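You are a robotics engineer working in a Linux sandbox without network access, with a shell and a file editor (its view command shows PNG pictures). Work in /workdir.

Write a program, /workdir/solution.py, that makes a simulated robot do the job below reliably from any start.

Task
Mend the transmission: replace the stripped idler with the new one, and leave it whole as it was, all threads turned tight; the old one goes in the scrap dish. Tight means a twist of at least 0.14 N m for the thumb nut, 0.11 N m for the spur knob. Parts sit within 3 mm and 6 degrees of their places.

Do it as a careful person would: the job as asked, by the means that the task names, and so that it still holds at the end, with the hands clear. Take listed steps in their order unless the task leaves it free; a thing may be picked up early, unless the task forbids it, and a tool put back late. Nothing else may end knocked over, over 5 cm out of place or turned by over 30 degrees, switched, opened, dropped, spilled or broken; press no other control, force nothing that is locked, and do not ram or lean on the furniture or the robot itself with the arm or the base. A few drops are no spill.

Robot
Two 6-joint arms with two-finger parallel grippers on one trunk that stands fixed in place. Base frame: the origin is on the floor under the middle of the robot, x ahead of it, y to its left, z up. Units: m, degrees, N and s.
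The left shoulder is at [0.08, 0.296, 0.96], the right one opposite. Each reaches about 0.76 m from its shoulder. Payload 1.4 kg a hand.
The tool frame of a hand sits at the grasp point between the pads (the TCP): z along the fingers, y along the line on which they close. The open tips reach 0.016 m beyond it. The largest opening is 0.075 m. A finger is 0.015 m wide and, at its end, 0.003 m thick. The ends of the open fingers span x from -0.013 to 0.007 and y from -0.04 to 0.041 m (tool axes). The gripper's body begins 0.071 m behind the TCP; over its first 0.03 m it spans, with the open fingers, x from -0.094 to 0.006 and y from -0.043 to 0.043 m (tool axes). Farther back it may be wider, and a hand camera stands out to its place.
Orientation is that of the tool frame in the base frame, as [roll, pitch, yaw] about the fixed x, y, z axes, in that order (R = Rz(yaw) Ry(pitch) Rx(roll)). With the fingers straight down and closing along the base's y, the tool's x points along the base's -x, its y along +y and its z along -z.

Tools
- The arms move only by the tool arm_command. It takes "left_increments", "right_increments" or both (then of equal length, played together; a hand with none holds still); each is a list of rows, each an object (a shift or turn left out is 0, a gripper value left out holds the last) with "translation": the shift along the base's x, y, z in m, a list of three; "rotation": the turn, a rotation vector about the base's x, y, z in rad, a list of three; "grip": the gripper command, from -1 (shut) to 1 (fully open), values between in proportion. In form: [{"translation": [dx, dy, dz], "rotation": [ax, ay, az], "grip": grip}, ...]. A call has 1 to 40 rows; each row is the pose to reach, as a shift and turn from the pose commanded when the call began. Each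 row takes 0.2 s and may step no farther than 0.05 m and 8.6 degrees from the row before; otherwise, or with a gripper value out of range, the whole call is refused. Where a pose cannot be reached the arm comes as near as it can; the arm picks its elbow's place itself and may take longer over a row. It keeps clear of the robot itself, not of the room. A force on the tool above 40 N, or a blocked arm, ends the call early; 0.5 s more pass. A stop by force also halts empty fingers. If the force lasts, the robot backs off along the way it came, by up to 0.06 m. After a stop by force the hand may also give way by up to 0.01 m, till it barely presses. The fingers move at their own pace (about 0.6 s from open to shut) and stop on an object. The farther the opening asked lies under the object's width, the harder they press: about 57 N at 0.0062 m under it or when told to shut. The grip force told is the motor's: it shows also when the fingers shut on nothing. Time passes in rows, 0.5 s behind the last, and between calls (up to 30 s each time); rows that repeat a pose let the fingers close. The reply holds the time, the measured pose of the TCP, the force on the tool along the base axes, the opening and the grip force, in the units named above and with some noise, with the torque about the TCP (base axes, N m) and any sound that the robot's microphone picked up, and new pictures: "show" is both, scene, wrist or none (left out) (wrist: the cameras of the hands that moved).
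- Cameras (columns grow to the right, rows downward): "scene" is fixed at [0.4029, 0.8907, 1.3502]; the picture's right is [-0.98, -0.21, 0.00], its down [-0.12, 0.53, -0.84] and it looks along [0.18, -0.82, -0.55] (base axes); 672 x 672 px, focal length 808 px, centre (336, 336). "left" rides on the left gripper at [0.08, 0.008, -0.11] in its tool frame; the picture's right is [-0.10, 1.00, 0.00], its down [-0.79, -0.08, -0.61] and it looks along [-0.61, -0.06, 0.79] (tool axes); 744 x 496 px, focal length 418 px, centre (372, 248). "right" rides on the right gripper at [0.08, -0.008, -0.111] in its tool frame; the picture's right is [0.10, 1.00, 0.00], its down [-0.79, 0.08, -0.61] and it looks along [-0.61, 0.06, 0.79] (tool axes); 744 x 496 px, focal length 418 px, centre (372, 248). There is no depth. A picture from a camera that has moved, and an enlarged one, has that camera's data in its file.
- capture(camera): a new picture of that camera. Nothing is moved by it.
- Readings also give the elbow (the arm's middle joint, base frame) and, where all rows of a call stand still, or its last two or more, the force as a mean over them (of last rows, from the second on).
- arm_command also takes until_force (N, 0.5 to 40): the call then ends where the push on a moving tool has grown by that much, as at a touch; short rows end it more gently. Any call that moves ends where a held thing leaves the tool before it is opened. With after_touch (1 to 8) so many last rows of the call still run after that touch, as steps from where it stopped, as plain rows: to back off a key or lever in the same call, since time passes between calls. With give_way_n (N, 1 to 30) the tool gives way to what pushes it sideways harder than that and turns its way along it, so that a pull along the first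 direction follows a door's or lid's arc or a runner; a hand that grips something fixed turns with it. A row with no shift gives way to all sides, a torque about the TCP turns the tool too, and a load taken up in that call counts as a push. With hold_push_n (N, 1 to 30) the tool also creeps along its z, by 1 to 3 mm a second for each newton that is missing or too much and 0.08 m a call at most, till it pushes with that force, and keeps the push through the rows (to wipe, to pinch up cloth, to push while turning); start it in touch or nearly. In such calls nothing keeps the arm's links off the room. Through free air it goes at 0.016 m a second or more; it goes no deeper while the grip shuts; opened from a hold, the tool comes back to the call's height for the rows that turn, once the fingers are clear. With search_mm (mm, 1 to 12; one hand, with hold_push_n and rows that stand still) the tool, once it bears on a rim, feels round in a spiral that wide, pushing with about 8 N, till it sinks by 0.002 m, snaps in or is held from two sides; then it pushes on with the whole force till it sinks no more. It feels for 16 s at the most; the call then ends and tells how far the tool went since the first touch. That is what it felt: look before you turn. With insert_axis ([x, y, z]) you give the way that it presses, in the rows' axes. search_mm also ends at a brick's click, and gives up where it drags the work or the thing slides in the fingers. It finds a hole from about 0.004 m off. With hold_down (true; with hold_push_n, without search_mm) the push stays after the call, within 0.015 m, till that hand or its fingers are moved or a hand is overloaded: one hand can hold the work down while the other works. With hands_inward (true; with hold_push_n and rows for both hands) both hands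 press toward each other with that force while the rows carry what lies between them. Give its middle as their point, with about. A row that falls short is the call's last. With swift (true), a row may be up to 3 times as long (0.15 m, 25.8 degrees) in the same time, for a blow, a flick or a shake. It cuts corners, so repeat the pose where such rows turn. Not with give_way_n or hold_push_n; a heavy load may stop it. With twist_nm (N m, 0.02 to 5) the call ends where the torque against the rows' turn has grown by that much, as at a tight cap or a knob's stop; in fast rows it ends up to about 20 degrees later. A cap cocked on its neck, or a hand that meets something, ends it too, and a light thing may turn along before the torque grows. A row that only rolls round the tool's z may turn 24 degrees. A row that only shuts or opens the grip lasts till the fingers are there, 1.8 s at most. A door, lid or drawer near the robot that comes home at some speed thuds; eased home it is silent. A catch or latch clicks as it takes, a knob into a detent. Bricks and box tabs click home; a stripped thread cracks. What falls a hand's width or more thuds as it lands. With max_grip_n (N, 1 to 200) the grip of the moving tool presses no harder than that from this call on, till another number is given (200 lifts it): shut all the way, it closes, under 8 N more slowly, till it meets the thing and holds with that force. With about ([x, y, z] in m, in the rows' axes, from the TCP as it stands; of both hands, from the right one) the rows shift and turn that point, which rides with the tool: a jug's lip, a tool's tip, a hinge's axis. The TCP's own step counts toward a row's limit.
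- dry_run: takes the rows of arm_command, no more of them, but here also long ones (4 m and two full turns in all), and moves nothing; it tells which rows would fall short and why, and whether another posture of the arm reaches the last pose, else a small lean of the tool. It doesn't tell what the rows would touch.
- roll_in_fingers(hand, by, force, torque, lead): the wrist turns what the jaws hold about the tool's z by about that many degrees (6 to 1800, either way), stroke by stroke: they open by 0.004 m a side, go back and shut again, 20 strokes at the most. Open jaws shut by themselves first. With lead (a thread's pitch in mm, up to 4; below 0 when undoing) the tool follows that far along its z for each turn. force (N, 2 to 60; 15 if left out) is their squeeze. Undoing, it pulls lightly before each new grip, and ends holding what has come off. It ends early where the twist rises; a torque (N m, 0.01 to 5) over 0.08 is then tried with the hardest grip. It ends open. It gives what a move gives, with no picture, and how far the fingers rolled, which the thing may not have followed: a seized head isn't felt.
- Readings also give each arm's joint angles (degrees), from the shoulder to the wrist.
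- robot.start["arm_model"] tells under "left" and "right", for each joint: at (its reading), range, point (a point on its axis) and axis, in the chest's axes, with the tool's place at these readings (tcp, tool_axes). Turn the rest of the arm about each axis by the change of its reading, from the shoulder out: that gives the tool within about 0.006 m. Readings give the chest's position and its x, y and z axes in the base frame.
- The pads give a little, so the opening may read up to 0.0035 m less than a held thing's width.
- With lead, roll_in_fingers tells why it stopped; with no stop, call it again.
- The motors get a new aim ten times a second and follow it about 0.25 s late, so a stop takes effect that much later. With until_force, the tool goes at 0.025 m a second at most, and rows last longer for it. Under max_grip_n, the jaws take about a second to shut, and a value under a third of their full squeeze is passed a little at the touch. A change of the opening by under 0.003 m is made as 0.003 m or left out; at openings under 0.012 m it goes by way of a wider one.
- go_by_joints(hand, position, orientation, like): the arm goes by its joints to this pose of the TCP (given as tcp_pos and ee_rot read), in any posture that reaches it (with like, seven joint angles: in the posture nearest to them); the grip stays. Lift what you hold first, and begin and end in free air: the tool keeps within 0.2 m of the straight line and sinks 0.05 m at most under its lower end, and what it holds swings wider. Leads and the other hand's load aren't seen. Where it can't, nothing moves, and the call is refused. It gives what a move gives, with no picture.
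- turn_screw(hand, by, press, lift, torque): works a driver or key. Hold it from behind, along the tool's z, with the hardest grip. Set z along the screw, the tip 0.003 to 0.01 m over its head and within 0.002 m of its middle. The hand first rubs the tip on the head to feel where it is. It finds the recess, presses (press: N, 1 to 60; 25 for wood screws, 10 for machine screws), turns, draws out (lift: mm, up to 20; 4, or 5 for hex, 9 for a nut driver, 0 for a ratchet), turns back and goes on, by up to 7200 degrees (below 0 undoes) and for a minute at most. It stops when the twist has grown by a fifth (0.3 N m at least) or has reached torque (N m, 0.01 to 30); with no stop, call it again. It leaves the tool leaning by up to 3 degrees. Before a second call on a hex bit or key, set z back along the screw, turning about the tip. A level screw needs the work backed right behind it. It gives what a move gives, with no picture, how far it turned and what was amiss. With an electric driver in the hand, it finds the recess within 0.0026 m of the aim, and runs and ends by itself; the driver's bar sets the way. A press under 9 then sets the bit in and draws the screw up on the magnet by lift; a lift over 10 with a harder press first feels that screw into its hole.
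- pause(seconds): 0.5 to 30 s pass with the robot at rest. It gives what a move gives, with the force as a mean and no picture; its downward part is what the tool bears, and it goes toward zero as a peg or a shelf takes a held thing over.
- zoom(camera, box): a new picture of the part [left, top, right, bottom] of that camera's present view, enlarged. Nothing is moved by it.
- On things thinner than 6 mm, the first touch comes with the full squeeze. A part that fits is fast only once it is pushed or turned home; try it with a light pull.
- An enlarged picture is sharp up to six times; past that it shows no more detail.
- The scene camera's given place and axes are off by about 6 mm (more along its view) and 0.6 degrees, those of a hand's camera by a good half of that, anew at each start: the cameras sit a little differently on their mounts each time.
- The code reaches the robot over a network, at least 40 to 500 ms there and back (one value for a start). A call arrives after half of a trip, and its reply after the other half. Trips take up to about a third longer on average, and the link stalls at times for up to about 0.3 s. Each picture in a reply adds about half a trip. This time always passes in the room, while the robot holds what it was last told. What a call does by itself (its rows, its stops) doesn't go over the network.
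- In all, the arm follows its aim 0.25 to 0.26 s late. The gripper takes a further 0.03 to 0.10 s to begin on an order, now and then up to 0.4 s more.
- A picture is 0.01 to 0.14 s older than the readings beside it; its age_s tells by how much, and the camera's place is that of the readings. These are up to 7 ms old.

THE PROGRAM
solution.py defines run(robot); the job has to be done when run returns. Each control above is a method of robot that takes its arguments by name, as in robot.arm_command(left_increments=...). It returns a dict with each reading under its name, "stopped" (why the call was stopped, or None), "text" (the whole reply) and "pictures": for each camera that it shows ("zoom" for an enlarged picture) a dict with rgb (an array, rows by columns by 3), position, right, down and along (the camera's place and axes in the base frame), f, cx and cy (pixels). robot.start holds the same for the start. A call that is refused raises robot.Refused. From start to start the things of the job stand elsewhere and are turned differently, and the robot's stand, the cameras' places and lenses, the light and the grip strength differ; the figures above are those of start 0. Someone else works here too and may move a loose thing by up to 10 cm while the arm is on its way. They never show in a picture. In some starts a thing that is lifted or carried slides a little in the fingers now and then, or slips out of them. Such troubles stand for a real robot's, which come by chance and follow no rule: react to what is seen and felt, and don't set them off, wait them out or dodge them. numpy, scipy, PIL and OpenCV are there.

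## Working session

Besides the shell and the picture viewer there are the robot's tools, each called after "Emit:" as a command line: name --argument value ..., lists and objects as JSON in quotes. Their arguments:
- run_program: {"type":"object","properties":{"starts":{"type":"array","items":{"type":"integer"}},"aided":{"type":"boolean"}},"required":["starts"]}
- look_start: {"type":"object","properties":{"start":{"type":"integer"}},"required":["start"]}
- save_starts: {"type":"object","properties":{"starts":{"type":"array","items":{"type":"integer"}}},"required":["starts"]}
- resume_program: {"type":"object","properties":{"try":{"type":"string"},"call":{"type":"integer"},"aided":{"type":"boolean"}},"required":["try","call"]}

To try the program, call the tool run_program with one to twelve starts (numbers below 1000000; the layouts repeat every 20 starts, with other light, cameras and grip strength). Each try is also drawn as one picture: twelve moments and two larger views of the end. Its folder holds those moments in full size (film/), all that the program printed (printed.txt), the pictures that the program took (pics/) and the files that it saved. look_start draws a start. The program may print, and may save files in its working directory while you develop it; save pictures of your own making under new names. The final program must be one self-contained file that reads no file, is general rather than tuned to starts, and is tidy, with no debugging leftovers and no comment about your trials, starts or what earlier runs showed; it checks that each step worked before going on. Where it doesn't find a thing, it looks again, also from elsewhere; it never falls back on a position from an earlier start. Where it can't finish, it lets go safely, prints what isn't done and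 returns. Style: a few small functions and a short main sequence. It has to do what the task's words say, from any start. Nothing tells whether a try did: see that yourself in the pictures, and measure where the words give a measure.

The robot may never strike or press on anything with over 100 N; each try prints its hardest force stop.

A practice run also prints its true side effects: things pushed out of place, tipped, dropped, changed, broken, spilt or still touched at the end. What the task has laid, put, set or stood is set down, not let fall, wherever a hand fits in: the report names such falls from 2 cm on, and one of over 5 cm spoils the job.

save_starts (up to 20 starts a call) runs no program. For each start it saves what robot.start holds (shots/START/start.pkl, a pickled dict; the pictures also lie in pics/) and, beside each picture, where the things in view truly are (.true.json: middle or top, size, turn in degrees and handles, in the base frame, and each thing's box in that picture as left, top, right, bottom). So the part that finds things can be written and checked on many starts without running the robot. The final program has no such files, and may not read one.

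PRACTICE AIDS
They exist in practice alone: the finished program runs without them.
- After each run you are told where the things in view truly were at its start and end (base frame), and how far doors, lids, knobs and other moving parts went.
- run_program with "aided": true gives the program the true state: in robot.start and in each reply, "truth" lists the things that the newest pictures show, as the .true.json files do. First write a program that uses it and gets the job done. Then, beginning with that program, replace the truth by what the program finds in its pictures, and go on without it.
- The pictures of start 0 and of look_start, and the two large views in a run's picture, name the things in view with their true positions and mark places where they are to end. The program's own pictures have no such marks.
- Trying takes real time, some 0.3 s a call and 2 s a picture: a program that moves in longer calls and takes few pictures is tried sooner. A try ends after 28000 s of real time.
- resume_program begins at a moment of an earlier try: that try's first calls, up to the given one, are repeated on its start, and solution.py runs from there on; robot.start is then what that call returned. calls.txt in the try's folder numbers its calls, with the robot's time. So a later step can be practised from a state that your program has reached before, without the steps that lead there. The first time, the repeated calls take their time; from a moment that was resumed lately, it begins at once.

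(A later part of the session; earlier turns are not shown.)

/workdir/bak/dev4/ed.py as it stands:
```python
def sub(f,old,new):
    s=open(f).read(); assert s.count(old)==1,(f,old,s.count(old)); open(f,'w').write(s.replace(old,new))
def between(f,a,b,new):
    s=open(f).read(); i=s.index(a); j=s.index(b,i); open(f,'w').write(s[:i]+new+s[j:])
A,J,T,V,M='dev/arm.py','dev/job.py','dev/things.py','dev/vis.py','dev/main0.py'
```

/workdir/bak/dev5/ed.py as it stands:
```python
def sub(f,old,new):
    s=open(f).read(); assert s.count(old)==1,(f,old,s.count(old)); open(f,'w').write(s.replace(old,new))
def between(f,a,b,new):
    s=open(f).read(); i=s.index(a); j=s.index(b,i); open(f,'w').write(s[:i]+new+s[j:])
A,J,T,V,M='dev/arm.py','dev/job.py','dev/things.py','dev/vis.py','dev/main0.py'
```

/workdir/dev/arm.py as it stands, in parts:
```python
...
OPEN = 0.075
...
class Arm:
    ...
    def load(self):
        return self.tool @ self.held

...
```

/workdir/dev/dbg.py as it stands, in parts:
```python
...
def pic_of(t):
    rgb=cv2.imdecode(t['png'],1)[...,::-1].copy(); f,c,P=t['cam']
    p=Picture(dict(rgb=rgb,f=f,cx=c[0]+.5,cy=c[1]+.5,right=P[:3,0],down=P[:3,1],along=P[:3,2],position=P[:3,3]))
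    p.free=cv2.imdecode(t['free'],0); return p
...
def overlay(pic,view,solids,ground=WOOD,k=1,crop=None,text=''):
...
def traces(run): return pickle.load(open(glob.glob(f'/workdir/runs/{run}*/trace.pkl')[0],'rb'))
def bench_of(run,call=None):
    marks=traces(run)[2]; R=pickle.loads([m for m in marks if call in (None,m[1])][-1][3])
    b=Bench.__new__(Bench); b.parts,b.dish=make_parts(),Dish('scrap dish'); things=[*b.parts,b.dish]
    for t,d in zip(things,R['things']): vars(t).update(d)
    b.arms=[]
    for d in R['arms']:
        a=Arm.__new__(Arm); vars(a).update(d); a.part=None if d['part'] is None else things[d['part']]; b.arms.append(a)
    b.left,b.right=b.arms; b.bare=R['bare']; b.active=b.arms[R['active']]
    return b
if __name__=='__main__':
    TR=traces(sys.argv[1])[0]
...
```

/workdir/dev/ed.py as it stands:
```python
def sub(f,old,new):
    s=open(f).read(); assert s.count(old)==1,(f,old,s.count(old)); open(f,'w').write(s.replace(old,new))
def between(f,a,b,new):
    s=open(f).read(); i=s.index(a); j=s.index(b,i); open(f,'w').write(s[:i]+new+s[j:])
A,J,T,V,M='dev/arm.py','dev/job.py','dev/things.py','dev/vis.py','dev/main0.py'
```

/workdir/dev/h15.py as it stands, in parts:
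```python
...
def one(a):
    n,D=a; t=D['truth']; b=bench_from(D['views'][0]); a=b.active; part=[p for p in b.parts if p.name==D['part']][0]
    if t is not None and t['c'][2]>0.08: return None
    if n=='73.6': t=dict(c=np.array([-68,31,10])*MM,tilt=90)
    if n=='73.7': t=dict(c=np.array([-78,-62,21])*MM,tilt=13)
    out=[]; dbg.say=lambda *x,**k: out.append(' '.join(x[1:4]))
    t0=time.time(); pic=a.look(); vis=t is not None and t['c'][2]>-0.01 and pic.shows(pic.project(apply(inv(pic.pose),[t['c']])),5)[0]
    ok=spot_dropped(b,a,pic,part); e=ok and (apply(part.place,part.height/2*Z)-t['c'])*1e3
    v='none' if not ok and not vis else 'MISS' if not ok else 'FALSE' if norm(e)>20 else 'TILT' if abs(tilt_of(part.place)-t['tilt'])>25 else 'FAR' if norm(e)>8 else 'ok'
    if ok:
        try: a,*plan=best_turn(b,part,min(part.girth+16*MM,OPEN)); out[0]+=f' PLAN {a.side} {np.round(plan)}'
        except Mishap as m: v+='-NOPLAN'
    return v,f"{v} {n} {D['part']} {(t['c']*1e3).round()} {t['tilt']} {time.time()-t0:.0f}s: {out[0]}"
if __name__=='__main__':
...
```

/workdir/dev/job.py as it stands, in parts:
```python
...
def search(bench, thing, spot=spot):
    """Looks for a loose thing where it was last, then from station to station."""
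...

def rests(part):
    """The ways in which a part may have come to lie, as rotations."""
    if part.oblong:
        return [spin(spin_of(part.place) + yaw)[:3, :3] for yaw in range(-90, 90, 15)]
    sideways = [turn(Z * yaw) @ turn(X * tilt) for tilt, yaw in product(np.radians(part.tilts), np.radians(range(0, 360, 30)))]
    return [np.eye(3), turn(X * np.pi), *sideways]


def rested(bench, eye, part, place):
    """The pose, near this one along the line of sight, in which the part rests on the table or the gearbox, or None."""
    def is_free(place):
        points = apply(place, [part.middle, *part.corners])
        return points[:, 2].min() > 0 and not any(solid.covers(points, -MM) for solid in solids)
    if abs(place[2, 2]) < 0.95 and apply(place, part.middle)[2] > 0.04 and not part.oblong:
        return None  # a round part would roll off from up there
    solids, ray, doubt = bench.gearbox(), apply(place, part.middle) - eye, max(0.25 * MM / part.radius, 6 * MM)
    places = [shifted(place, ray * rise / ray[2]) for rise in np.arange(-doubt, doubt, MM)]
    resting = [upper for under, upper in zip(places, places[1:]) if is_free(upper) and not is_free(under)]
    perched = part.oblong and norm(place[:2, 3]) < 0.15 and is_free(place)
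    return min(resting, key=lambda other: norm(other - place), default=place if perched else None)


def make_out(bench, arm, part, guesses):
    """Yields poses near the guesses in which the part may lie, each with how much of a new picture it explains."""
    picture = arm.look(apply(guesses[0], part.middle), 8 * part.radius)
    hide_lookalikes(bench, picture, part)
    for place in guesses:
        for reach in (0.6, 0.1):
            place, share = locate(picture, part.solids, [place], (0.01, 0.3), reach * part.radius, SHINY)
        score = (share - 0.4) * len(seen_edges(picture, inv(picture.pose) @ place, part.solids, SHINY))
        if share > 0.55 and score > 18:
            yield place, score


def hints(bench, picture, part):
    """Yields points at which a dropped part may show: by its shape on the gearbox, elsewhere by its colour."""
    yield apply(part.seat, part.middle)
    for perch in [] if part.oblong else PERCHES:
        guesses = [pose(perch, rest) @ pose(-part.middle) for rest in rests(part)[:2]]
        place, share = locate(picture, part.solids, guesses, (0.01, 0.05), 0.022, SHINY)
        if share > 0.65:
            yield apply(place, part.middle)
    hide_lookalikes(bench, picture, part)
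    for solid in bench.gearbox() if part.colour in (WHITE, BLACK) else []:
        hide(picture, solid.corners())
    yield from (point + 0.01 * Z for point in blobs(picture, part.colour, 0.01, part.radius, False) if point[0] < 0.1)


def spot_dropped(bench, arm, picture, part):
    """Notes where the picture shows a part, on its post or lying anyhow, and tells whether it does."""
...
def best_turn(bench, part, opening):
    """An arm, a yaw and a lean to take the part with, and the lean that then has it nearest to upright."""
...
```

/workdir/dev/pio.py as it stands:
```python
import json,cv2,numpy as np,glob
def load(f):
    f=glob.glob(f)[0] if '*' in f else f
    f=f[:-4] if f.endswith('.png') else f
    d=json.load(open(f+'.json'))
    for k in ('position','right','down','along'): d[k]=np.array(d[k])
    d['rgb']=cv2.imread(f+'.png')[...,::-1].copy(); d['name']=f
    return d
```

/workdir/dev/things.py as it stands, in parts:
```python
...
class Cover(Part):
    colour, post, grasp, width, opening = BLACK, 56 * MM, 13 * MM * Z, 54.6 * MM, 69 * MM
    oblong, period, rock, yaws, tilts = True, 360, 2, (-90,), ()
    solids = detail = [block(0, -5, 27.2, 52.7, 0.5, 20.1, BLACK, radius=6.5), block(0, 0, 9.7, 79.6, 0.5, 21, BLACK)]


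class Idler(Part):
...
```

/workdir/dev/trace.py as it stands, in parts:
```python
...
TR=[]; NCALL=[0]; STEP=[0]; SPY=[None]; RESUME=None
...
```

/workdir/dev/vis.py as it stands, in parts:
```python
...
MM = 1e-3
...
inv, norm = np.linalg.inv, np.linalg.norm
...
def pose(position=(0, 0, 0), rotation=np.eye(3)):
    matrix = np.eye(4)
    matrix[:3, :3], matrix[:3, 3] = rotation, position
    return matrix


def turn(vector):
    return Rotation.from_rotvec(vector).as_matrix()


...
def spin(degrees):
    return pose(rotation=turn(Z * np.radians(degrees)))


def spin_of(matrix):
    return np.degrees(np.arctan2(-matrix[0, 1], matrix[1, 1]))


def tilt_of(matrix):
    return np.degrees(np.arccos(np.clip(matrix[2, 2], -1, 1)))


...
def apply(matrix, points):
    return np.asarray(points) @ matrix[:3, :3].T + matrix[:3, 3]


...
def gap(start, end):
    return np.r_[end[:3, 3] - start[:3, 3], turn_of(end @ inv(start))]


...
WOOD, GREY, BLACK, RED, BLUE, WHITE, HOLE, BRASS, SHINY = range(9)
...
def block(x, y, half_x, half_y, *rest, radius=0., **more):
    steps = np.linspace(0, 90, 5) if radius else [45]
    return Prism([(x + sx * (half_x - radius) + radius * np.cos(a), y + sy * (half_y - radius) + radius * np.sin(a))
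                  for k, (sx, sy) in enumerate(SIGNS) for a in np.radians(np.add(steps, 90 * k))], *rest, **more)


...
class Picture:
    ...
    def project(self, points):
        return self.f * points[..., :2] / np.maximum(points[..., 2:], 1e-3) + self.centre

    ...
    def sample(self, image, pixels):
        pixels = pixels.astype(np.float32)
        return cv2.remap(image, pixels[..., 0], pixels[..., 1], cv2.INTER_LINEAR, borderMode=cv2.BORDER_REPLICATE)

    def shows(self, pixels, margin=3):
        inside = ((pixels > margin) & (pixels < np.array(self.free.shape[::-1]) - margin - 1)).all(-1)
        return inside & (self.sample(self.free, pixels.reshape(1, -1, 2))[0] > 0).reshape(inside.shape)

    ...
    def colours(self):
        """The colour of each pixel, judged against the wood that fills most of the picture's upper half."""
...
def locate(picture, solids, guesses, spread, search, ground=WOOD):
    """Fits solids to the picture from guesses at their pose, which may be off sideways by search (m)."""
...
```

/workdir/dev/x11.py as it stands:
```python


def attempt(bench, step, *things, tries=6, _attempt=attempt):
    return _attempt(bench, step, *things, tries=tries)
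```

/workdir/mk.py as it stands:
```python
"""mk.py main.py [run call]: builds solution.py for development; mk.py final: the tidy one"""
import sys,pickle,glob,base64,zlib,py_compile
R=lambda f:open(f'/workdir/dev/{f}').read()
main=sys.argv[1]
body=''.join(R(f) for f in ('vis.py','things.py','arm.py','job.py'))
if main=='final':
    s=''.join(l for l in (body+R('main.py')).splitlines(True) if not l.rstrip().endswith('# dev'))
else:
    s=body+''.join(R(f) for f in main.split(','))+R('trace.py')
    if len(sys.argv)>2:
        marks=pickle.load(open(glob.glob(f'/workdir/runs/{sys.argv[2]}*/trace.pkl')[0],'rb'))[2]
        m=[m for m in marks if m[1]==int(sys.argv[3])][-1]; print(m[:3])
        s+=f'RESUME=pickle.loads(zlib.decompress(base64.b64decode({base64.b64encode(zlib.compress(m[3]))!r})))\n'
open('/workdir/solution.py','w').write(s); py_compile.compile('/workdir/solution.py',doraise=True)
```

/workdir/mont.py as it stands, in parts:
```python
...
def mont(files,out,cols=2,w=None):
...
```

View /tmp/m1.png

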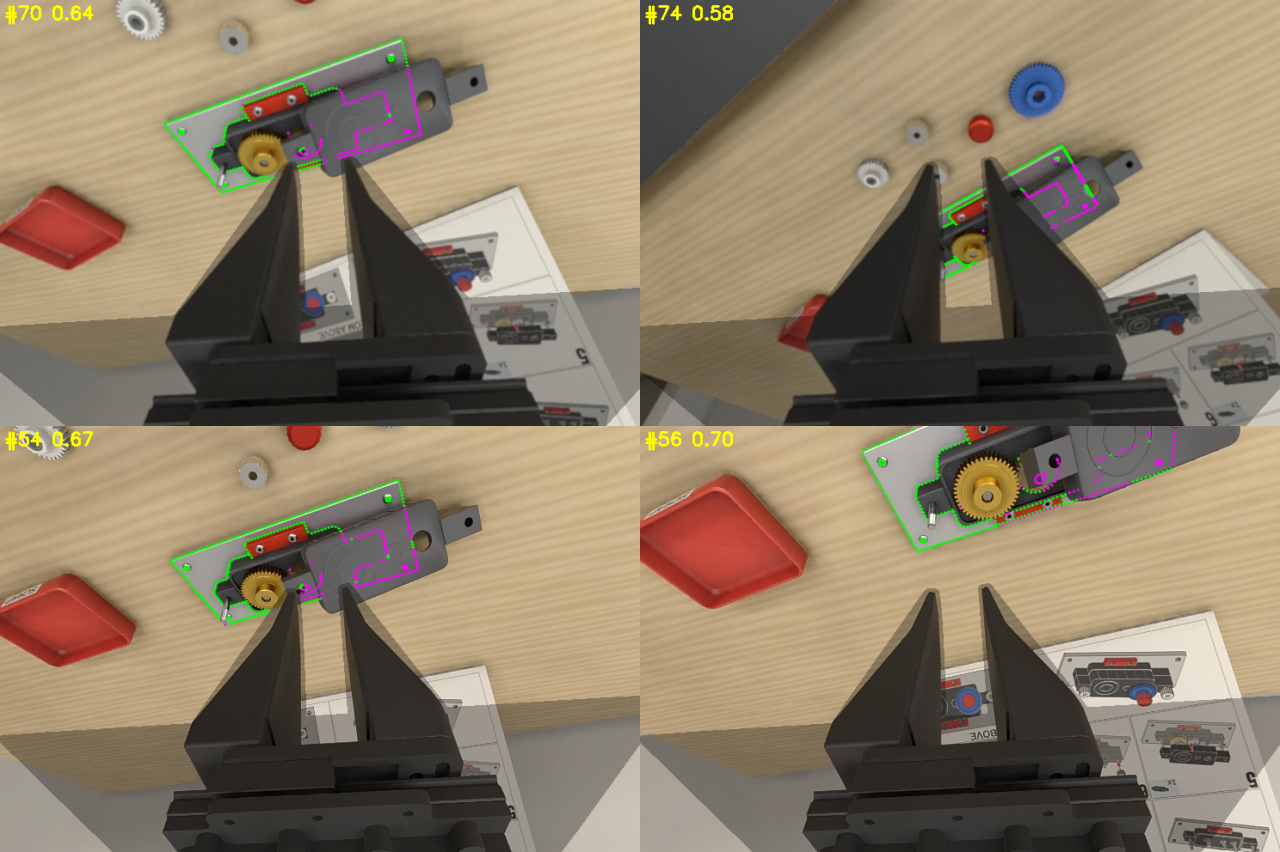

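```bash
cd /workdir; python3 - <<'E'
import sys; sys.path.insert(0,'dev')
from ed import *
between(J,"def rests(part):","def rested(",'''def rests(part):
    """The ways in which a part may have come to lie, as rotations."""
    if part.oblong:
        return [turn(Z * np.radians(spin_of(part.place) + yaw)) @ turn(X * np.radians(tilt))
                for yaw, tilt in product(range(-90, 90, 15), (0, -30, 30))]
    return [np.eye(3), turn(X * np.pi), *(turn(Z * np.radians(yaw)) @ turn(X * np.radians(tilt))
                                          for yaw, tilt in product(range(0, 360, 30), part.tilts))]


''')
sub(J,"""    yield apply(part.seat, part.middle)
""","""    yield from (apply(part.seat, part.middle) + side * Y for side in ((0, -0.07, 0.07) if part.oblong else (0,)))
""")
E
cat > dev/k2.py <<'E'
from dbg import *
import dbg,re,time
from multiprocessing import Pool
def one(run):
    L=open(glob.glob(f'/workdir/runs/{run}*/log.txt')[0]).read(); L=L[L.index('DROP cover'):]
    truth=re.search(r'transmission cover \[([^\]]*)\] (\S+) (\S+);',L).groups()
    call=int(re.search(r'\[(\d+)\] == recovered',L)[1]); TR=traces(run)[0]; out=[f'{run} {truth}']
    for t in [t for t in TR if t['call']>call and len(t['solids'])>10 and t['cam'][0]<450][:3]:
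        b=bench_of(run,call); arm=b.active; part=b.parts[4]
        def look(*a):
            p=pic_of(t); p.pose=inv(t['view']); return p
        arm.look=look; dbg.say=lambda *x,**k: out.append('   '+' '.join(x[1:5])); t0=time.time()
        ok=spot_dropped(b,arm,look(),part); out[-1]+=f' {time.time()-t0:.0f}s'
        if ok:
            try: a,*plan=best_turn(b,part,min(part.girth+16*MM,OPEN)); out[-1]+=f' PLAN {a.side} {np.round(plan)}'
            except Mishap as m: out[-1]+=' NOPLAN'
    return '\n'.join(out)
if __name__=='__main__':
    np.set_printoptions(precision=0)
    runs=[f.split('/')[-2] for f in sorted(glob.glob('/workdir/runs/0[34]*/log.txt')) if 'DROP cover' in open(f).read() and f.split('/')[-2][:3] in ('038','040','041')]
    with Pool(2) as p: print('\n'.join(p.map(one,runs,1)))
E
cd dev; python3 k2.py
```

```text
038_start64 ('-18.  98.  22.', '24.0', '29')
   [-13. 100.  23.] 28 79; [-41.  41.  69.] 28 51; 17s NOPLAN
   [-13. 100.  23.] 29 75; [-13. 100.  23.] 29 74; [-15.  99.  21.] 22 63; [-15. 100.  22.] 22 56; 18s NOPLAN
   [-13. 100.  23.] 29 80; [-13. 100.  23.] 29 80; [-16. 101.  25.] 23 51; 17s NOPLAN
038_start65 ('-17. 119.  15.', '5.0', '9')
   [-12. 119.  15.] 9 71; [-12. 119.  15.] 9 70; [-11. 119.  15.] 8 63; 17s PLAN left [ 5. 20. 20.]
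   [-287. -178.   38.] 23 30; [-274. -139.   33.] 18 24; 19s NOPLAN
   [-11. 119.  14.] 9 95; 18s PLAN left [ 5. 20. 20.]
041_start61 ('-10.  76.  40.', '-99.0', '34')
    13s
    13s
   [-20.  71.  52.] 21 34; [-30. -59.  46.] 4 27; [-38. -56.  38.] 17 23; [-30. -58.  45.] 6 19; 12s PLAN left [89. 10. 20.]
041_start70 ('-71.  53.  19.', '-87.0', '169')
   [-70.  48.  18.] 11 83; [-70.  48.  18.] 11 78; [-5. -3. 31.] 13 53; 16s PLAN left [-87.  20.  20.]
   [-69.  48.  18.] 11 100; [-30.  35.  67.] 20 40; [-30. -55.  47.] 9 25; 16s PLAN left [-87.  20.  20.]
   [-74.  75.  55.] 31 69; [-55.  75.  47.] 7 47; [-54.  99.  54.] 32 34; [-53.  70.  52.] 6 33; 10s PLAN left [-46.   0.  30.]
041_start72 ('-9. 76. 40.', '-99.0', '34')
    12s
    12s
   [-42. -31.  63.] 26 46; [  3. -55.  64.] 29 24; 14s PLAN left [77. 20. 40.]
041_start74 ('-119.  110.   20.', '-42.0', '172')
   [-17.  59.  64.] 38 49; [-23.  56.  61.] 33 29; 16s PLAN left [-21.   0.  30.]
   [-114.  106.   19.] 8 73; [-114.  106.   19.] 8 72; [-114.  106.   19.] 8 72; [-38.  53.  64.] 30 42; 15s PLAN left [-42.  20.  20.]
   [-115.  107.   20.] 8 97; [-19. -71.  83.] 35 73; [-20. -71.  83.] 43 55; [  8. -95.  76.] 27 51; 13s PLAN left [-42.  20.  10.]
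```

```bash
cd /workdir; cat > dev/k3.py <<'E'
from dbg import *
import dbg,re,time
from multiprocessing import Pool
def one(run):
    L=open(glob.glob(f'/workdir/runs/{run}*/log.txt')[0]).read(); L=L[L.index('DROP cover'):]
    truth=re.search(r'transmission cover \[([^\]]*)\] (\S+) (\S+);',L).groups(); c=np.array(truth[0].split(),float)*MM
    call=int(re.search(r'\[(\d+)\] == recovered',L)[1]); TR=traces(run)[0]; out=[]
    for t in [t for t in TR if t['call']>call and len(t['solids'])>10 and t['cam'][0]<450][:4]:
        b=bench_of(run,call); arm=b.active; part=b.parts[4]
        def look(*a):
            p=pic_of(t); p.pose=inv(t['view']); return p
        arm.look=look; picture=look(); clean=look(); fits=[]
        for point in hints(b,picture,part):
            ray = (point - picture.pose[:3, 3]) / (point - picture.pose[:3, 3])[2]
            guesses = [pose(point + rise * ray, rest) @ pose(-part.middle) for rise in (0, 0.02) for rest in rests(part)]
            fits+=list(make_out(b,arm,part,guesses))
        out.append((run,call,t['call'],c,truth,fits))
    return out
if __name__=='__main__':
    runs=[f.split('/')[-2] for f in sorted(glob.glob('/workdir/runs/0[34]*/log.txt')) if 'DROP cover' in open(f).read() and f.split('/')[-2][:3] in ('038','040','041')]
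    with Pool(2) as p: pickle.dump(sum(p.map(one,runs,1),[]),open('/tmp/cov.pkl','wb'))
E
cat > dev/k4.py <<'E'
from dbg import *
np.set_printoptions(precision=0)
for run,call,tc,c,truth,fits in pickle.load(open('/tmp/cov.pkl','rb')):
    t=[t for t in traces(run)[0] if t['call']==tc][0]; p=pic_of(t); p.pose=inv(t['view']); b=bench_of(run,call); part=b.parts[4]
    col=p.colours(); level=np.log(cv2.GaussianBlur(p.rgb.astype(np.float32),(0,0),1.)+8); half=len(level)//2
    light=(level-np.median(level[:half][p.free[:half]>0],axis=0)).mean(2)
    print(run,tc,truth); seen=[]
    for place,score in sorted(fits,key=lambda f:-f[1]):
        m=apply(place,part.height/2*Z)
        if any(norm(m-s)<0.012 for s in seen): continue
        seen.append(m)
        if len(seen)>3 and norm(m-c)>0.02: continue
        inner=p.project(apply(inv(p.pose)@place,[0.8*part.corners+0.2*part.middle])); ok=p.shows(inner)
        print('   ','TRUE ' if norm(m-c)<0.02 else 'false',m*1e3,f'{tilt_of(place):.0f} score {score:.0f} rested',rested(b,p.pose[:3,3],part,place) is not None,'black %.2f'%(p.sample(col.astype(np.uint8),inner.round())[ok]==BLACK).mean(),'light',np.percentile(p.sample(light,inner)[ok],[10,50,90])*100)
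E
cd dev; python3 k3.py; python3 k4.py
```

```text
038_start64 499 ('-18.  98.  22.', '24.0', '29')
    TRUE  [-18.  99.  24.] 28 score 79 rested True black 0.80 light [-90. -74. -62.]
    false [ -1. -52.  26.] 38 score 78 rested False black 0.29 light [-145.  -73.   -9.]
    false [-1.  1. 16.] 1 score 69 rested False black 0.79 light [-141. -122.  -73.]
038_start64 509 ('-18.  98.  22.', '24.0', '29')
    TRUE  [-18.  98.  23.] 29 score 75 rested True black 0.83 light [-91. -74. -63.]
    false [  0. -42.  13.] 41 score 74 rested False black 0.35 light [-155.  -87.  -30.]
    false [-35.  26.  57.] 35 score 64 rested False black 0.48 light [-149. -111.   11.]
038_start64 519 ('-18.  98.  22.', '24.0', '29')
    TRUE  [-18.  98.  23.] 29 score 80 rested True black 0.79 light [-92. -77. -62.]
    false [-10. -40.   4.] 29 score 59 rested False black 0.15 light [-127.   -7.    7.]
    false [-15.  13.  22.] 36 score 59 rested False black 0.56 light [-159. -114.  -18.]
038_start65 325 ('-17. 119.  15.', '5.0', '9')
    TRUE  [-17. 118.  15.] 9 score 71 rested True black 1.00 light [-101.  -91.  -77.]
    false [-0. -0. 18.] 4 score 62 rested False black 0.75 light [-150. -122.  -44.]
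    false [  2. -36.  16.] 36 score 55 rested False black 0.38 light [-169. -115.  -49.]
038_start65 330 ('-17. 119.  15.', '5.0', '9')
    false [ 0.  0. 15.] 1 score 104 rested False black 0.48 light [-124.  -86.  -67.]
    false [  5. -32.  44.] 34 score 74 rested False black 0.25 light [-124.  -64.  -11.]
    false [ -0. -65.   8.] 36 score 60 rested False black 0.19 light [-169.  -89.  -34.]
038_start65 349 ('-17. 119.  15.', '5.0', '9')
    TRUE  [-16. 119.  15.] 9 score 95 rested True black 0.94 light [-139.  -90.  -68.]
    false [ 2.  0. 16.] 6 score 80 rested False black 0.62 light [-152.  -93.  -48.]
    false [-29. -22.  56.] 40 score 48 rested False black 0.31 light [-181.  -95.  -29.]
038_start65 351 ('-17. 119.  15.', '5.0', '9')
    false [ 0.  0. 14.] 1 score 96 rested False black 0.71 light [-139. -104.  -48.]
    TRUE  [-16. 118.  16.] 10 score 50 rested True black 1.00 light [-162.  -92.  -88.]
    TRUE  [ -9. 123.   7.] 10 score 49 rested False black 1.00 light [-162.  -92.  -88.]
041_start61 435 ('-10.  76.  40.', '-99.0', '34')
041_start61 438 ('-10.  76.  40.', '-99.0', '34')
041_start61 441 ('-10.  76.  40.', '-99.0', '34')
    false [-18.   5.  28.] 33 score 48 rested False black 0.47 light [-189. -106.  -42.]
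    false [-30.  45.  11.] 43 score 42 rested False black 0.46 light [-131.  -64.  -25.]
    false [-58.   5.  34.] 43 score 41 rested False black 0.09 light [-134.  -28.   -1.]
    TRUE  [ 5. 77. 27.] 45 score 38 rested False black 0.62 light [-71. -67. -55.]
    TRUE  [-20.  76.  51.] 21 score 34 rested True black 0.67 light [-113.  -70.  -58.]
041_start61 445 ('-10.  76.  40.', '-99.0', '34')
    false [ -5. -41.  50.] 61 score 50 rested False black 0.55 light [-137.  -88.  -72.]
    false [ -6. -59.  32.] 63 score 38 rested False black 0.45 light [-156. -102.  -74.]
    false [ 6.  3. 37.] 41 score 22 rested False black 0.00 light [-114.  -98.  -66.]
041_start70 543 ('-71.  53.  19.', '-87.0', '169')
    false [ 1. -0. 13.] 0 score 95 rested False black 0.77 light [-164. -124.  -46.]
    TRUE  [-71.  53.  20.] 11 score 83 rested True black 0.98 light [-183. -115.  -71.]
    false [-115.   70.   22.] 67 score 80 rested False black 0.33 light [-113.  -89.  -60.]
    TRUE  [-67.  49.   9.] 12 score 52 rested False black 1.00 light [-144. -115.  -72.]
041_start70 554 ('-71.  53.  19.', '-87.0', '169')
    TRUE  [-70.  53.  19.] 11 score 100 rested True black 1.00 light [-198. -149.  -88.]
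    false [-31.  19.  52.] 38 score 65 rested False black 0.54 light [-186. -110.  -47.]
    false [-21.  30.  43.] 36 score 59 rested False black 0.58 light [-198. -112.  -11.]
041_start70 567 ('-71.  53.  19.', '-87.0', '169')
    false [-74.  75.  55.] 31 score 69 rested True black 0.62 light [-186. -139. -109.]
    false [-9. 53. 52.] 29 score 69 rested False black 0.32 light [-98. -49.   1.]
    false [-57.  21.  52.] 47 score 66 rested False black 0.41 light [-158. -112.  -50.]
041_start70 580 ('-71.  53.  19.', '-87.0', '169')
    false [  2. -47.  24.] 32 score 103 rested False black 0.23 light [-152.  -75.  -13.]
    false [-32.  42.  34.] 35 score 96 rested False black 0.86 light [-167. -135.  -94.]
    false [-4. 21.  9.] 36 score 89 rested False black 0.87 light [-173. -136. -101.]
041_start72 372 ('-9. 76. 40.', '-99.0', '34')
    false [-18.  -7.  49.] 37 score 60 rested False black 0.36 light [-141.  -62.  -44.]
    false [ 14. -42.  64.] 46 score 22 rested False black 0.54 light [-143. -116.  -87.]
041_start72 375 ('-9. 76. 40.', '-99.0', '34')
    false [-0. -1. 14.] 10 score 34 rested False black 0.53 light [-124.  -69.  -46.]
041_start72 378 ('-9. 76. 40.', '-99.0', '34')
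    false [-20.  44.   5.] 42 score 51 rested False black 0.50 light [-168.  -92.  -28.]
    false [-42. -26.  61.] 26 score 46 rested True black 0.26 light [-121.  -47.   10.]
    false [-12. -51.   4.] 28 score 43 rested False black 0.07 light [-133.  -43.   12.]
041_start72 382 ('-9. 76. 40.', '-99.0', '34')
    TRUE  [-11.  77.  42.] 33 score 75 rested True black 0.29 light [-68. -61. -55.]
    false [-16. -63.  56.] 45 score 23 rested False black 0.00 light [-64. -51.  -6.]
041_start74 464 ('-119.  110.   20.', '-42.0', '172')
    false [-125.  131.   33.] 69 score 69 rested False black 0.98 light [-200.  -93.  -70.]
    false [-29.  33.  24.] 31 score 57 rested False black 0.39 light [-145. -117.  -29.]
    false [-37.  45.  66.] 35 score 53 rested False black 0.49 light [-160.  -77.  -32.]
    TRUE  [-113.  108.    9.] 13 score 47 rested False black 1.00 light [-157. -114. -102.]
041_start74 468 ('-119.  110.   20.', '-42.0', '172')
    false [  3. -47.  23.] 33 score 113 rested False black 0.44 light [-153. -103.  -61.]
    false [-18. -27.  42.] 34 score 80 rested False black 0.44 light [-160.  -99.  -59.]
    false [11. 58. 76.] 30 score 76 rested True black 0.00 light [-92.  -6.  18.]
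    TRUE  [-120.  110.   22.] 8 score 73 rested True black 1.00 light [-176. -139.  -93.]
    TRUE  [-114.  105.    9.] 11 score 49 rested False black 1.00 light [-169. -130.  -94.]
041_start74 479 ('-119.  110.   20.', '-42.0', '172')
    TRUE  [-119.  110.   21.] 8 score 97 rested True black 1.00 light [-221. -140.  -94.]
    false [-33.  42.  37.] 43 score 85 rested False black 0.83 light [-185. -125.  -39.]
    false [-15.  43.  36.] 32 score 81 rested False black 0.65 light [-155.  -98.  -33.]
041_start74 490 ('-119.  110.   20.', '-42.0', '172')
    TRUE  [-119.  110.   21.] 8 score 97 rested True black 1.00 light [-224. -139.  -95.]
    false [-40.  49.  56.] 33 score 87 rested False black 0.68 light [-167.  -97.  -29.]
    false [-34.  56.  45.] 38 score 78 rested False black 0.85 light [-159. -113.  -82.]
```

```bash
cd /workdir; cat > dev/k5.py <<'E'
from dbg import *
ims=[]
for run,call,tcs in (('041_start61',433,(435,441)),('041_start72',370,(372,378))):
  for tc in tcs:
    t=[t for t in traces(run)[0] if t['call']==tc][0]; p=pic_of(t); p.pose=inv(t['view']); b=bench_of(run,call); part=b.parts[4]
    place=pose(np.array([-10,76,40])*MM,turn(Z*np.radians(-9))@turn(X*np.radians(-34)))@pose(-part.height/2*Z)
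    for reach in (0.6,0.1):
        q,share=locate(p,part.solids,[place],(0.01,0.3),reach*part.radius,SHINY); print(run,tc,reach,share,gap(place,q)[:3]*1e3)
    at=p.project(apply(inv(p.pose),place[:3,3])); x,y=np.clip(at.astype(int)-(150,110),0,None)
    ims.append(overlay(p,inv(p.pose)@q,part.solids,SHINY,k=2,crop=(x,y,x+300,y+220)))
mont(ims,'/tmp/m1.png',2)
E
cd dev; python3 k5.py
```

```text
041_start61 435 0.6 0.34782608695652173 [-16.65 -32.8    0.93]
041_start61 435 0.1 0.2318840579710145 [  6.87  -4.43 -11.85]
041_start61 441 0.6 0.6994535519125683 [ 7.61  2.01 -1.  ]
041_start61 441 0.1 0.6939890710382514 [ 7.74  2.02 -1.12]
041_start72 372 0.6 0.33568904593639576 [-19.56 -40.38 -13.03]
041_start72 372 0.1 0.2681992337164751 [ 4.93 -5.13 -8.85]
041_start72 378 0.6 0.3611111111111111 [-13.37 -36.32  -5.97]
041_start72 378 0.1 0.2604166666666667 [-0.71  0.56  2.68]
```

View /tmp/m1.png

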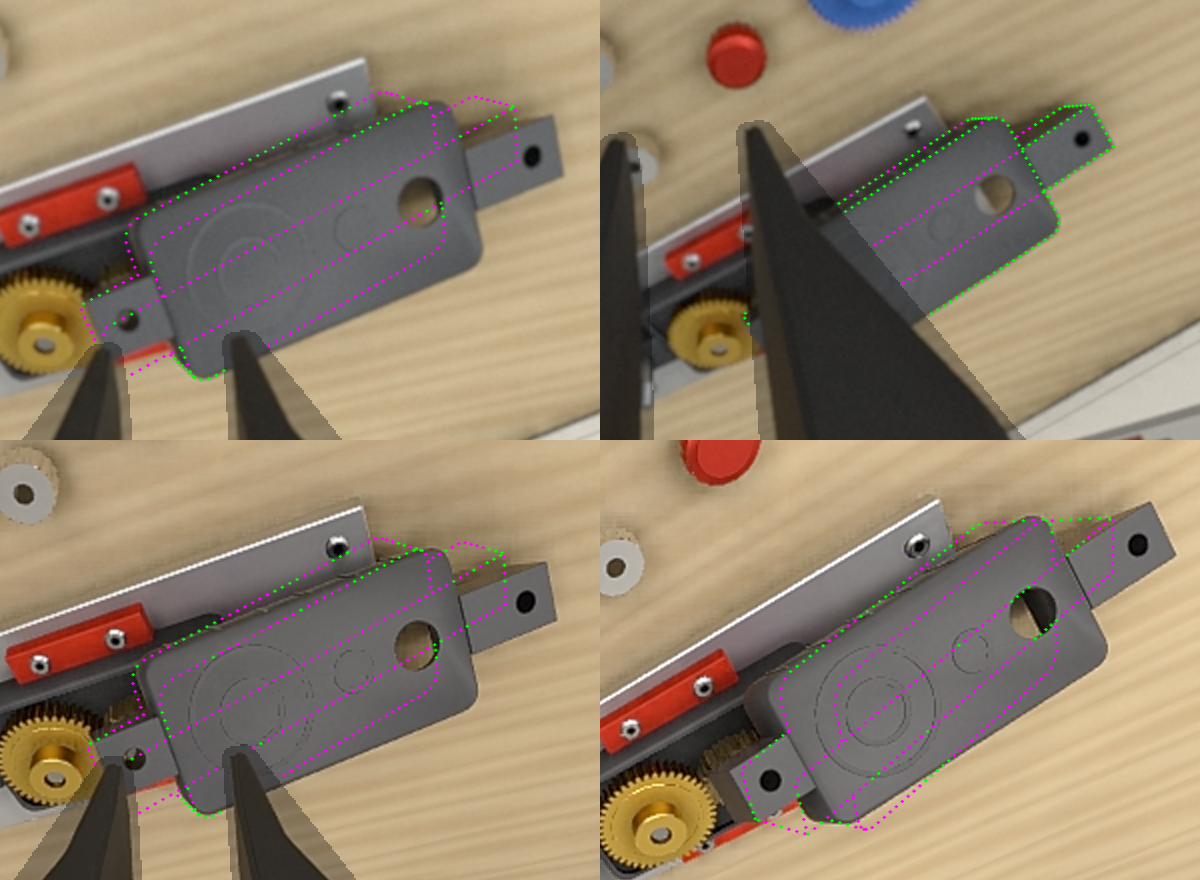

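```bash
cd /workdir; python3 - <<'E'
import sys; sys.path.insert(0,'dev')
from ed import *
between(J,"def rests(part):","def rested(",'''def rests(part):
    """The ways in which a part may have come to lie, as rotations."""
    def slants(tilts, step):
        return [turn(Z * yaw) @ turn(X * tilt) for yaw, tilt in product(np.radians(range(0, 360, step)), np.radians(tilts))]
    if part.oblong:
        return [slant @ slant_back for slant in [np.eye(3)] for slant_back in []] or [
            turn(axis) @ spin(spin_of(part.place) + yaw)[:3, :3] for yaw in range(-90, 90, 18)
            for axis in [0 * X, *(apply(spin(way), 0.52 * X) for way in range(0, 360, 45))]]
    return [np.eye(3), turn(X * np.pi), *slants(part.tilts, 30)]


''')
sub(T,"""    solids = detail = [block(0, -5, 27.2, 52.7, 0.5, 20.1, BLACK, radius=6.5), block(0, 0, 9.7, 79.6, 0.5, 21, BLACK)]
""","""    solids = detail = [block(0, -5, 27.2, 52.7, 0.5, 20.1, BLACK, radius=6.5),
                       block(0, 63.6, 9.7, 16, 0.5, 21, BLACK), block(0, -68.6, 9.7, 11, 0.5, 21, BLACK)]
""")
E
cd dev; sed -i 's/b=Bench.__new__(Bench); b.parts/b=Bench.__new__(Bench); b.parts/' dbg.py; sed -i 's/if len(seen)>3 and norm(m-c)>0.02: continue/if norm(m-c)>0.02 and (rested(b,p.pose[:3,3],part,place) is None or score<40): continue/' k4.py;  time python3 k3.py; python3 k4.py | cut -c1-110
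```

```text
038_start64 499 ('-18.  98.  22.', '24.0', '29')
    TRUE  [-18.  99.  24.] 28 score 113 rested True black 0.83 light [-90. -76. -62.]
    false [ 22. -24.  66.] 26 score 45 rested True black 0.08 light [-74.  -1.   9.]
    TRUE  [ -6. 100.  17.] 44 score 36 rested False black 0.83 light [-90. -74. -62.]
038_start64 509 ('-18.  98.  22.', '24.0', '29')
    TRUE  [-18.  98.  23.] 29 score 112 rested True black 0.83 light [-91. -74. -63.]
    false [-2. 80. 91.] 37 score 42 rested True black 0.19 light [-120.    2.    9.]
    TRUE  [ -2. 104.  21.] 34 score 38 rested False black 0.96 light [-91. -82. -66.]
038_start64 519 ('-18.  98.  22.', '24.0', '29')
    TRUE  [-18.  99.  24.] 29 score 118 rested True black 0.78 light [-91. -74. -63.]
    TRUE  [ -3. 105.  22.] 33 score 30 rested False black 0.91 light [-91. -82. -66.]
038_start65 325 ('-17. 119.  15.', '5.0', '9')
    TRUE  [-16. 118.  15.] 9 score 110 rested True black 1.00 light [-101.  -92.  -77.]
    TRUE  [-21. 118.  32.] 10 score 52 rested True black 0.83 light [-94. -80.  -4.]
    false [-36. 119.  68.] 30 score 43 rested True black 0.67 light [-89. -77.   0.]
    TRUE  [-15. 101.  14.] 39 score 33 rested False black 0.71 light [-125.  -91.  -17.]
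038_start65 330 ('-17. 119.  15.', '5.0', '9')
    false [ 4. 55. 34.] 21 score 40 rested True black 0.43 light [-176. -114.  -33.]
038_start65 349 ('-17. 119.  15.', '5.0', '9')
    TRUE  [-17. 119.  15.] 10 score 124 rested True black 0.95 light [-137.  -90.  -69.]
    TRUE  [-28. 116.  19.] 13 score 36 rested True black 0.98 light [-154.  -93.  -78.]
038_start65 351 ('-17. 119.  15.', '5.0', '9')
    TRUE  [-17. 118.  17.] 9 score 61 rested True black 1.00 light [-161.  -92.  -88.]
    TRUE  [ -7. 124.   5.] 10 score 58 rested False black 1.00 light [-159.  -92.  -88.]
    false [-36. -45.  48.] 39 score 42 rested True black 0.11 light [-119.  -45.    1.]
041_start61 435 ('-10.  76.  40.', '-99.0', '34')
    TRUE  [-9. 76. 39.] 32 score 105 rested True black 0.83 light [-80. -73. -63.]
    TRUE  [-19.  76.  51.] 38 score 67 rested True black 0.84 light [-99. -76. -64.]
041_start61 438 ('-10.  76.  40.', '-99.0', '34')
    TRUE  [-10.  76.  40.] 34 score 92 rested True black 0.84 light [-79. -73. -62.]
    TRUE  [-18.  77.  50.] 37 score 47 rested True black 0.82 light [-87. -74. -63.]
041_start61 441 ('-10.  76.  40.', '-99.0', '34')
    TRUE  [ 4. 77. 29.] 43 score 74 rested False black 0.57 light [-71. -67. -56.]
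    TRUE  [-11.  77.  43.] 35 score 72 rested True black 0.57 light [-79. -67. -56.]
    TRUE  [-23.  76.  55.] 24 score 51 rested True black 0.50 light [-113.  -68.  -58.]
041_start61 445 ('-10.  76.  40.', '-99.0', '34')
041_start70 543 ('-71.  53.  19.', '-87.0', '169')
    TRUE  [-72.  53.  20.] 11 score 114 rested True black 0.98 light [-179. -115.  -72.]
    TRUE  [-64.  50.   7.] 32 score 72 rested False black 1.00 light [-176. -112.  -82.]
    false [-29.  54.  52.] 26 score 43 rested True black 0.17 light [-159.  -12.    3.]
041_start70 554 ('-71.  53.  19.', '-87.0', '169')
    TRUE  [-70.  53.  18.] 12 score 104 rested True black 1.00 light [-192. -146.  -90.]
    TRUE  [-64.  50.   8.] 23 score 79 rested False black 1.00 light [-196. -138.  -92.]
    false [-82.  51.  36.] 5 score 59 rested True black 1.00 light [-180. -135.  -90.]
    false [-12. -26.  52.] 41 score 42 rested True black 0.34 light [-138.  -22.    2.]
    false [-28.  43.  62.] 42 score 41 rested True black 0.28 light [-111.  -58.    6.]
041_start70 567 ('-71.  53.  19.', '-87.0', '169')
    false [-47.  77.  42.] 5 score 40 rested True black 0.39 light [-164.  -99.   -6.]
041_start70 580 ('-71.  53.  19.', '-87.0', '169')
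    false [-122.  225.   12.] 1 score 125 rested True black 1.00 light [-175. -136.  -90.]
    false [-47.  66.  50.] 43 score 57 rested True black 0.16 light [-118.  -64.  -25.]
    false [-41. -45.  38.] 6 score 44 rested True black 0.27 light [-148.  -52.   -2.]
041_start72 372 ('-9. 76. 40.', '-99.0', '34')
    TRUE  [-10.  76.  41.] 33 score 129 rested True black 0.69 light [-70. -66. -57.]
    false [-25.  62.  59.] 34 score 41 rested True black 0.54 light [-149.  -68.   -5.]
041_start72 375 ('-9. 76. 40.', '-99.0', '34')
    TRUE  [-11.  75.  43.] 33 score 55 rested True black 0.56 light [-71. -66. -49.]
041_start72 378 ('-9. 76. 40.', '-99.0', '34')
    TRUE  [-10.  76.  41.] 33 score 127 rested True black 0.12 light [-67. -57. -45.]
    false [-22.  73.  55.] 33 score 75 rested True black 0.36 light [-88. -62. -46.]
041_start72 382 ('-9. 76. 40.', '-99.0', '34')
    TRUE  [-11.  77.  42.] 34 score 109 rested True black 0.27 light [-69. -60. -54.]
041_start74 464 ('-119.  110.   20.', '-42.0', '172')
    TRUE  [-117.  111.   11.] 22 score 60 rested False black 1.00 light [-140. -117.  -89.]
    false [-33. -21.  39.] 36 score 46 rested True black 0.21 light [-146.  -69.   -8.]
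    TRUE  [-117.  107.   30.] 32 score 26 rested False black 0.96 light [-161.  -98.  -82.]
041_start74 468 ('-119.  110.   20.', '-42.0', '172')
    TRUE  [-120.  110.   22.] 8 score 101 rested True black 1.00 light [-173. -136.  -93.]
    TRUE  [-112.  105.    4.] 15 score 78 rested False black 1.00 light [-164. -123.  -93.]
    false [-37.  70.  46.] 1 score 50 rested True black 0.21 light [-142.  -65.  -13.]
    false [-49.  67.  43.] 35 score 48 rested True black 0.30 light [-137.  -60.  -14.]
    false [-29.  64.  33.] 29 score 41 rested True black 0.09 light [-139.  -52.  -13.]
041_start74 479 ('-119.  110.   20.', '-42.0', '172')
    TRUE  [-119.  110.   21.] 8 score 116 rested True black 1.00 light [-219. -138.  -92.]
    false [ 8. 72. 57.] 35 score 92 rested True black 0.00 light [-38. -22.   2.]
    TRUE  [-113.  111.   10.] 12 score 87 rested False black 1.00 light [-195. -135.  -92.]
    false [-16.  74.  73.] 35 score 65 rested True black 0.00 light [-39. -23.   2.]
    false [ 7. 56. 62.] 32 score 52 rested True black 0.00 light [-16.  -3.  23.]
    false [ 9. 37. 71.] 31 score 52 rested True black 0.07 light [-69. -11.  25.]
    false [18. 90. 52.] 34 score 48 rested True black 0.00 light [-32.  -2.  27.]
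    false [-34.  33.  53.] 30 score 44 rested True black 0.75 light [-164. -103.  -23.]
    TRUE  [-125.  104.   35.] 19 score 43 rested True black 0.75 light [-160. -118.  -41.]
    false [-26. -71.  83.] 42 score 43 rested True black 0.00 light [-20.  -3.   2.]
    false [-13.  93.  68.] 37 score 41 rested True black 0.00 light [-33. -10.   5.]
    false [-16.  63.  79.] 31 score 40 rested True black 0.00 light [-21.  -1.  22.]
041_start74 490 ('-119.  110.   20.', '-42.0', '172')
    TRUE  [-119.  110.   21.] 8 score 114 rested True black 1.00 light [-220. -138.  -93.]
    TRUE  [-113.  111.   10.] 12 score 89 rested False black 1.00 light [-202. -134.  -92.]
    false [-18.  71.  74.] 34 score 85 rested True black 0.00 light [-38. -17.   2.]
    false [-16.  88.  71.] 35 score 83 rested True black 0.00 light [-39. -26.   3.]
    false [ 9. 69. 56.] 35 score 73 rested True black 0.00 light [-43. -30.   2.]
    false [ 8. 56. 61.] 32 score 58 rested True black 0.00 light [-20.  -4.  23.]
    false [-26. -71.  84.] 39 score 57 rested True black 0.00 light [-23.  -5.   0.]
    false [  2. 115.  99.] 55 score 54 rested True black 0.15 light [-81.  13.  34.]
    false [-35.  33.  54.] 30 score 46 rested True black 0.75 light [-159.  -98.  -23.]
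    false [  7. -81.  65.] 34 score 44 rested True black 0.00 light [-32.  -6.  -5.]
    false [-21. -63.  74.] 33 score 40 rested True black 0.00 light [-7. -0.  2.]
real	7m25.417s
user	13m11.612s
sys	0m2.434s
```

```bash
cd /workdir; python3 - <<'E'
import sys; sys.path.insert(0,'dev')
from ed import *
between(J,"def rests(part):","def rested(",'''def rests(part):
    """The ways in which a part may have come to lie, as rotations."""
    def tipped(tilts, step):
        return [turn(apply(spin(way), X * np.radians(tilt))) for way, tilt in product(range(0, 360, step), tilts)]
    if part.oblong:
        return [tip @ spin(spin_of(part.place) + yaw)[:3, :3]
                for yaw, tip in product(range(-90, 90, 18), [np.eye(3), *tipped([30], 45)])]
    return [np.eye(3), turn(X * np.pi), *tipped(part.tilts, 30)]


''')
sub(J,"if share > 0.55 and score > 18:","if share > 0.55 and score > (70 if part.oblong else 18):")
E
python3 mk.py main.py,x11.py 041_start61 433
```

```text
('recovered', 433, 8)
```

Emit:
resume_program --try "041_start61" --call 433 --aided true

```text
start 61: the program ran to its end; ended at 1989 s after 539 calls; force stops 0; side effects: none; picture: runs/042_start61/film.png
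truly, at the start (base frame, m): idler middle [0.286, 0.04, 0.749], turned -134.0 degrees; transmission cover middle [0.41, 0.102, 0.775], turned -90.0 degrees; spur gear middle [0.41, 0.132, 0.796], turned -90.0 degrees; thumb nut middle [0.41, 0.172, 0.793], turned -90.0 degrees; thumb nut middle [0.41, 0.032, 0.793], turned -90.0 degrees; spur knob middle [0.41, 0.132, 0.81], turned -90.0 degrees; gear scrap top [0.442, -0.207, 0.744], turned -76.0 degrees; scrap dish middle [0.442, -0.207, 0.752], turned -76.0 degrees; leaflet middle [0.712, 0.115, 0.873], turned -74.0 degrees
truly, at the end (base frame, m): transmission cover middle [0.41, 0.102, 0.775], turned -90.0 degrees; spur gear middle [0.41, 0.132, 0.796], turned -88.0 degrees; thumb nut middle [0.41, 0.172, 0.793], turned -28.0 degrees; thumb nut middle [0.41, 0.032, 0.793], turned 0.0 degrees; spur knob middle [0.41, 0.132, 0.81], turned -149.0 degrees; stripped idler middle [0.447, -0.208, 0.753], turned -140.0 degrees; gear scrap top [0.442, -0.207, 0.744], turned -76.0 degrees; scrap dish middle [0.442, -0.207, 0.752], turned -76.0 degrees
[449] MISHAP? not made out in hand cover
```

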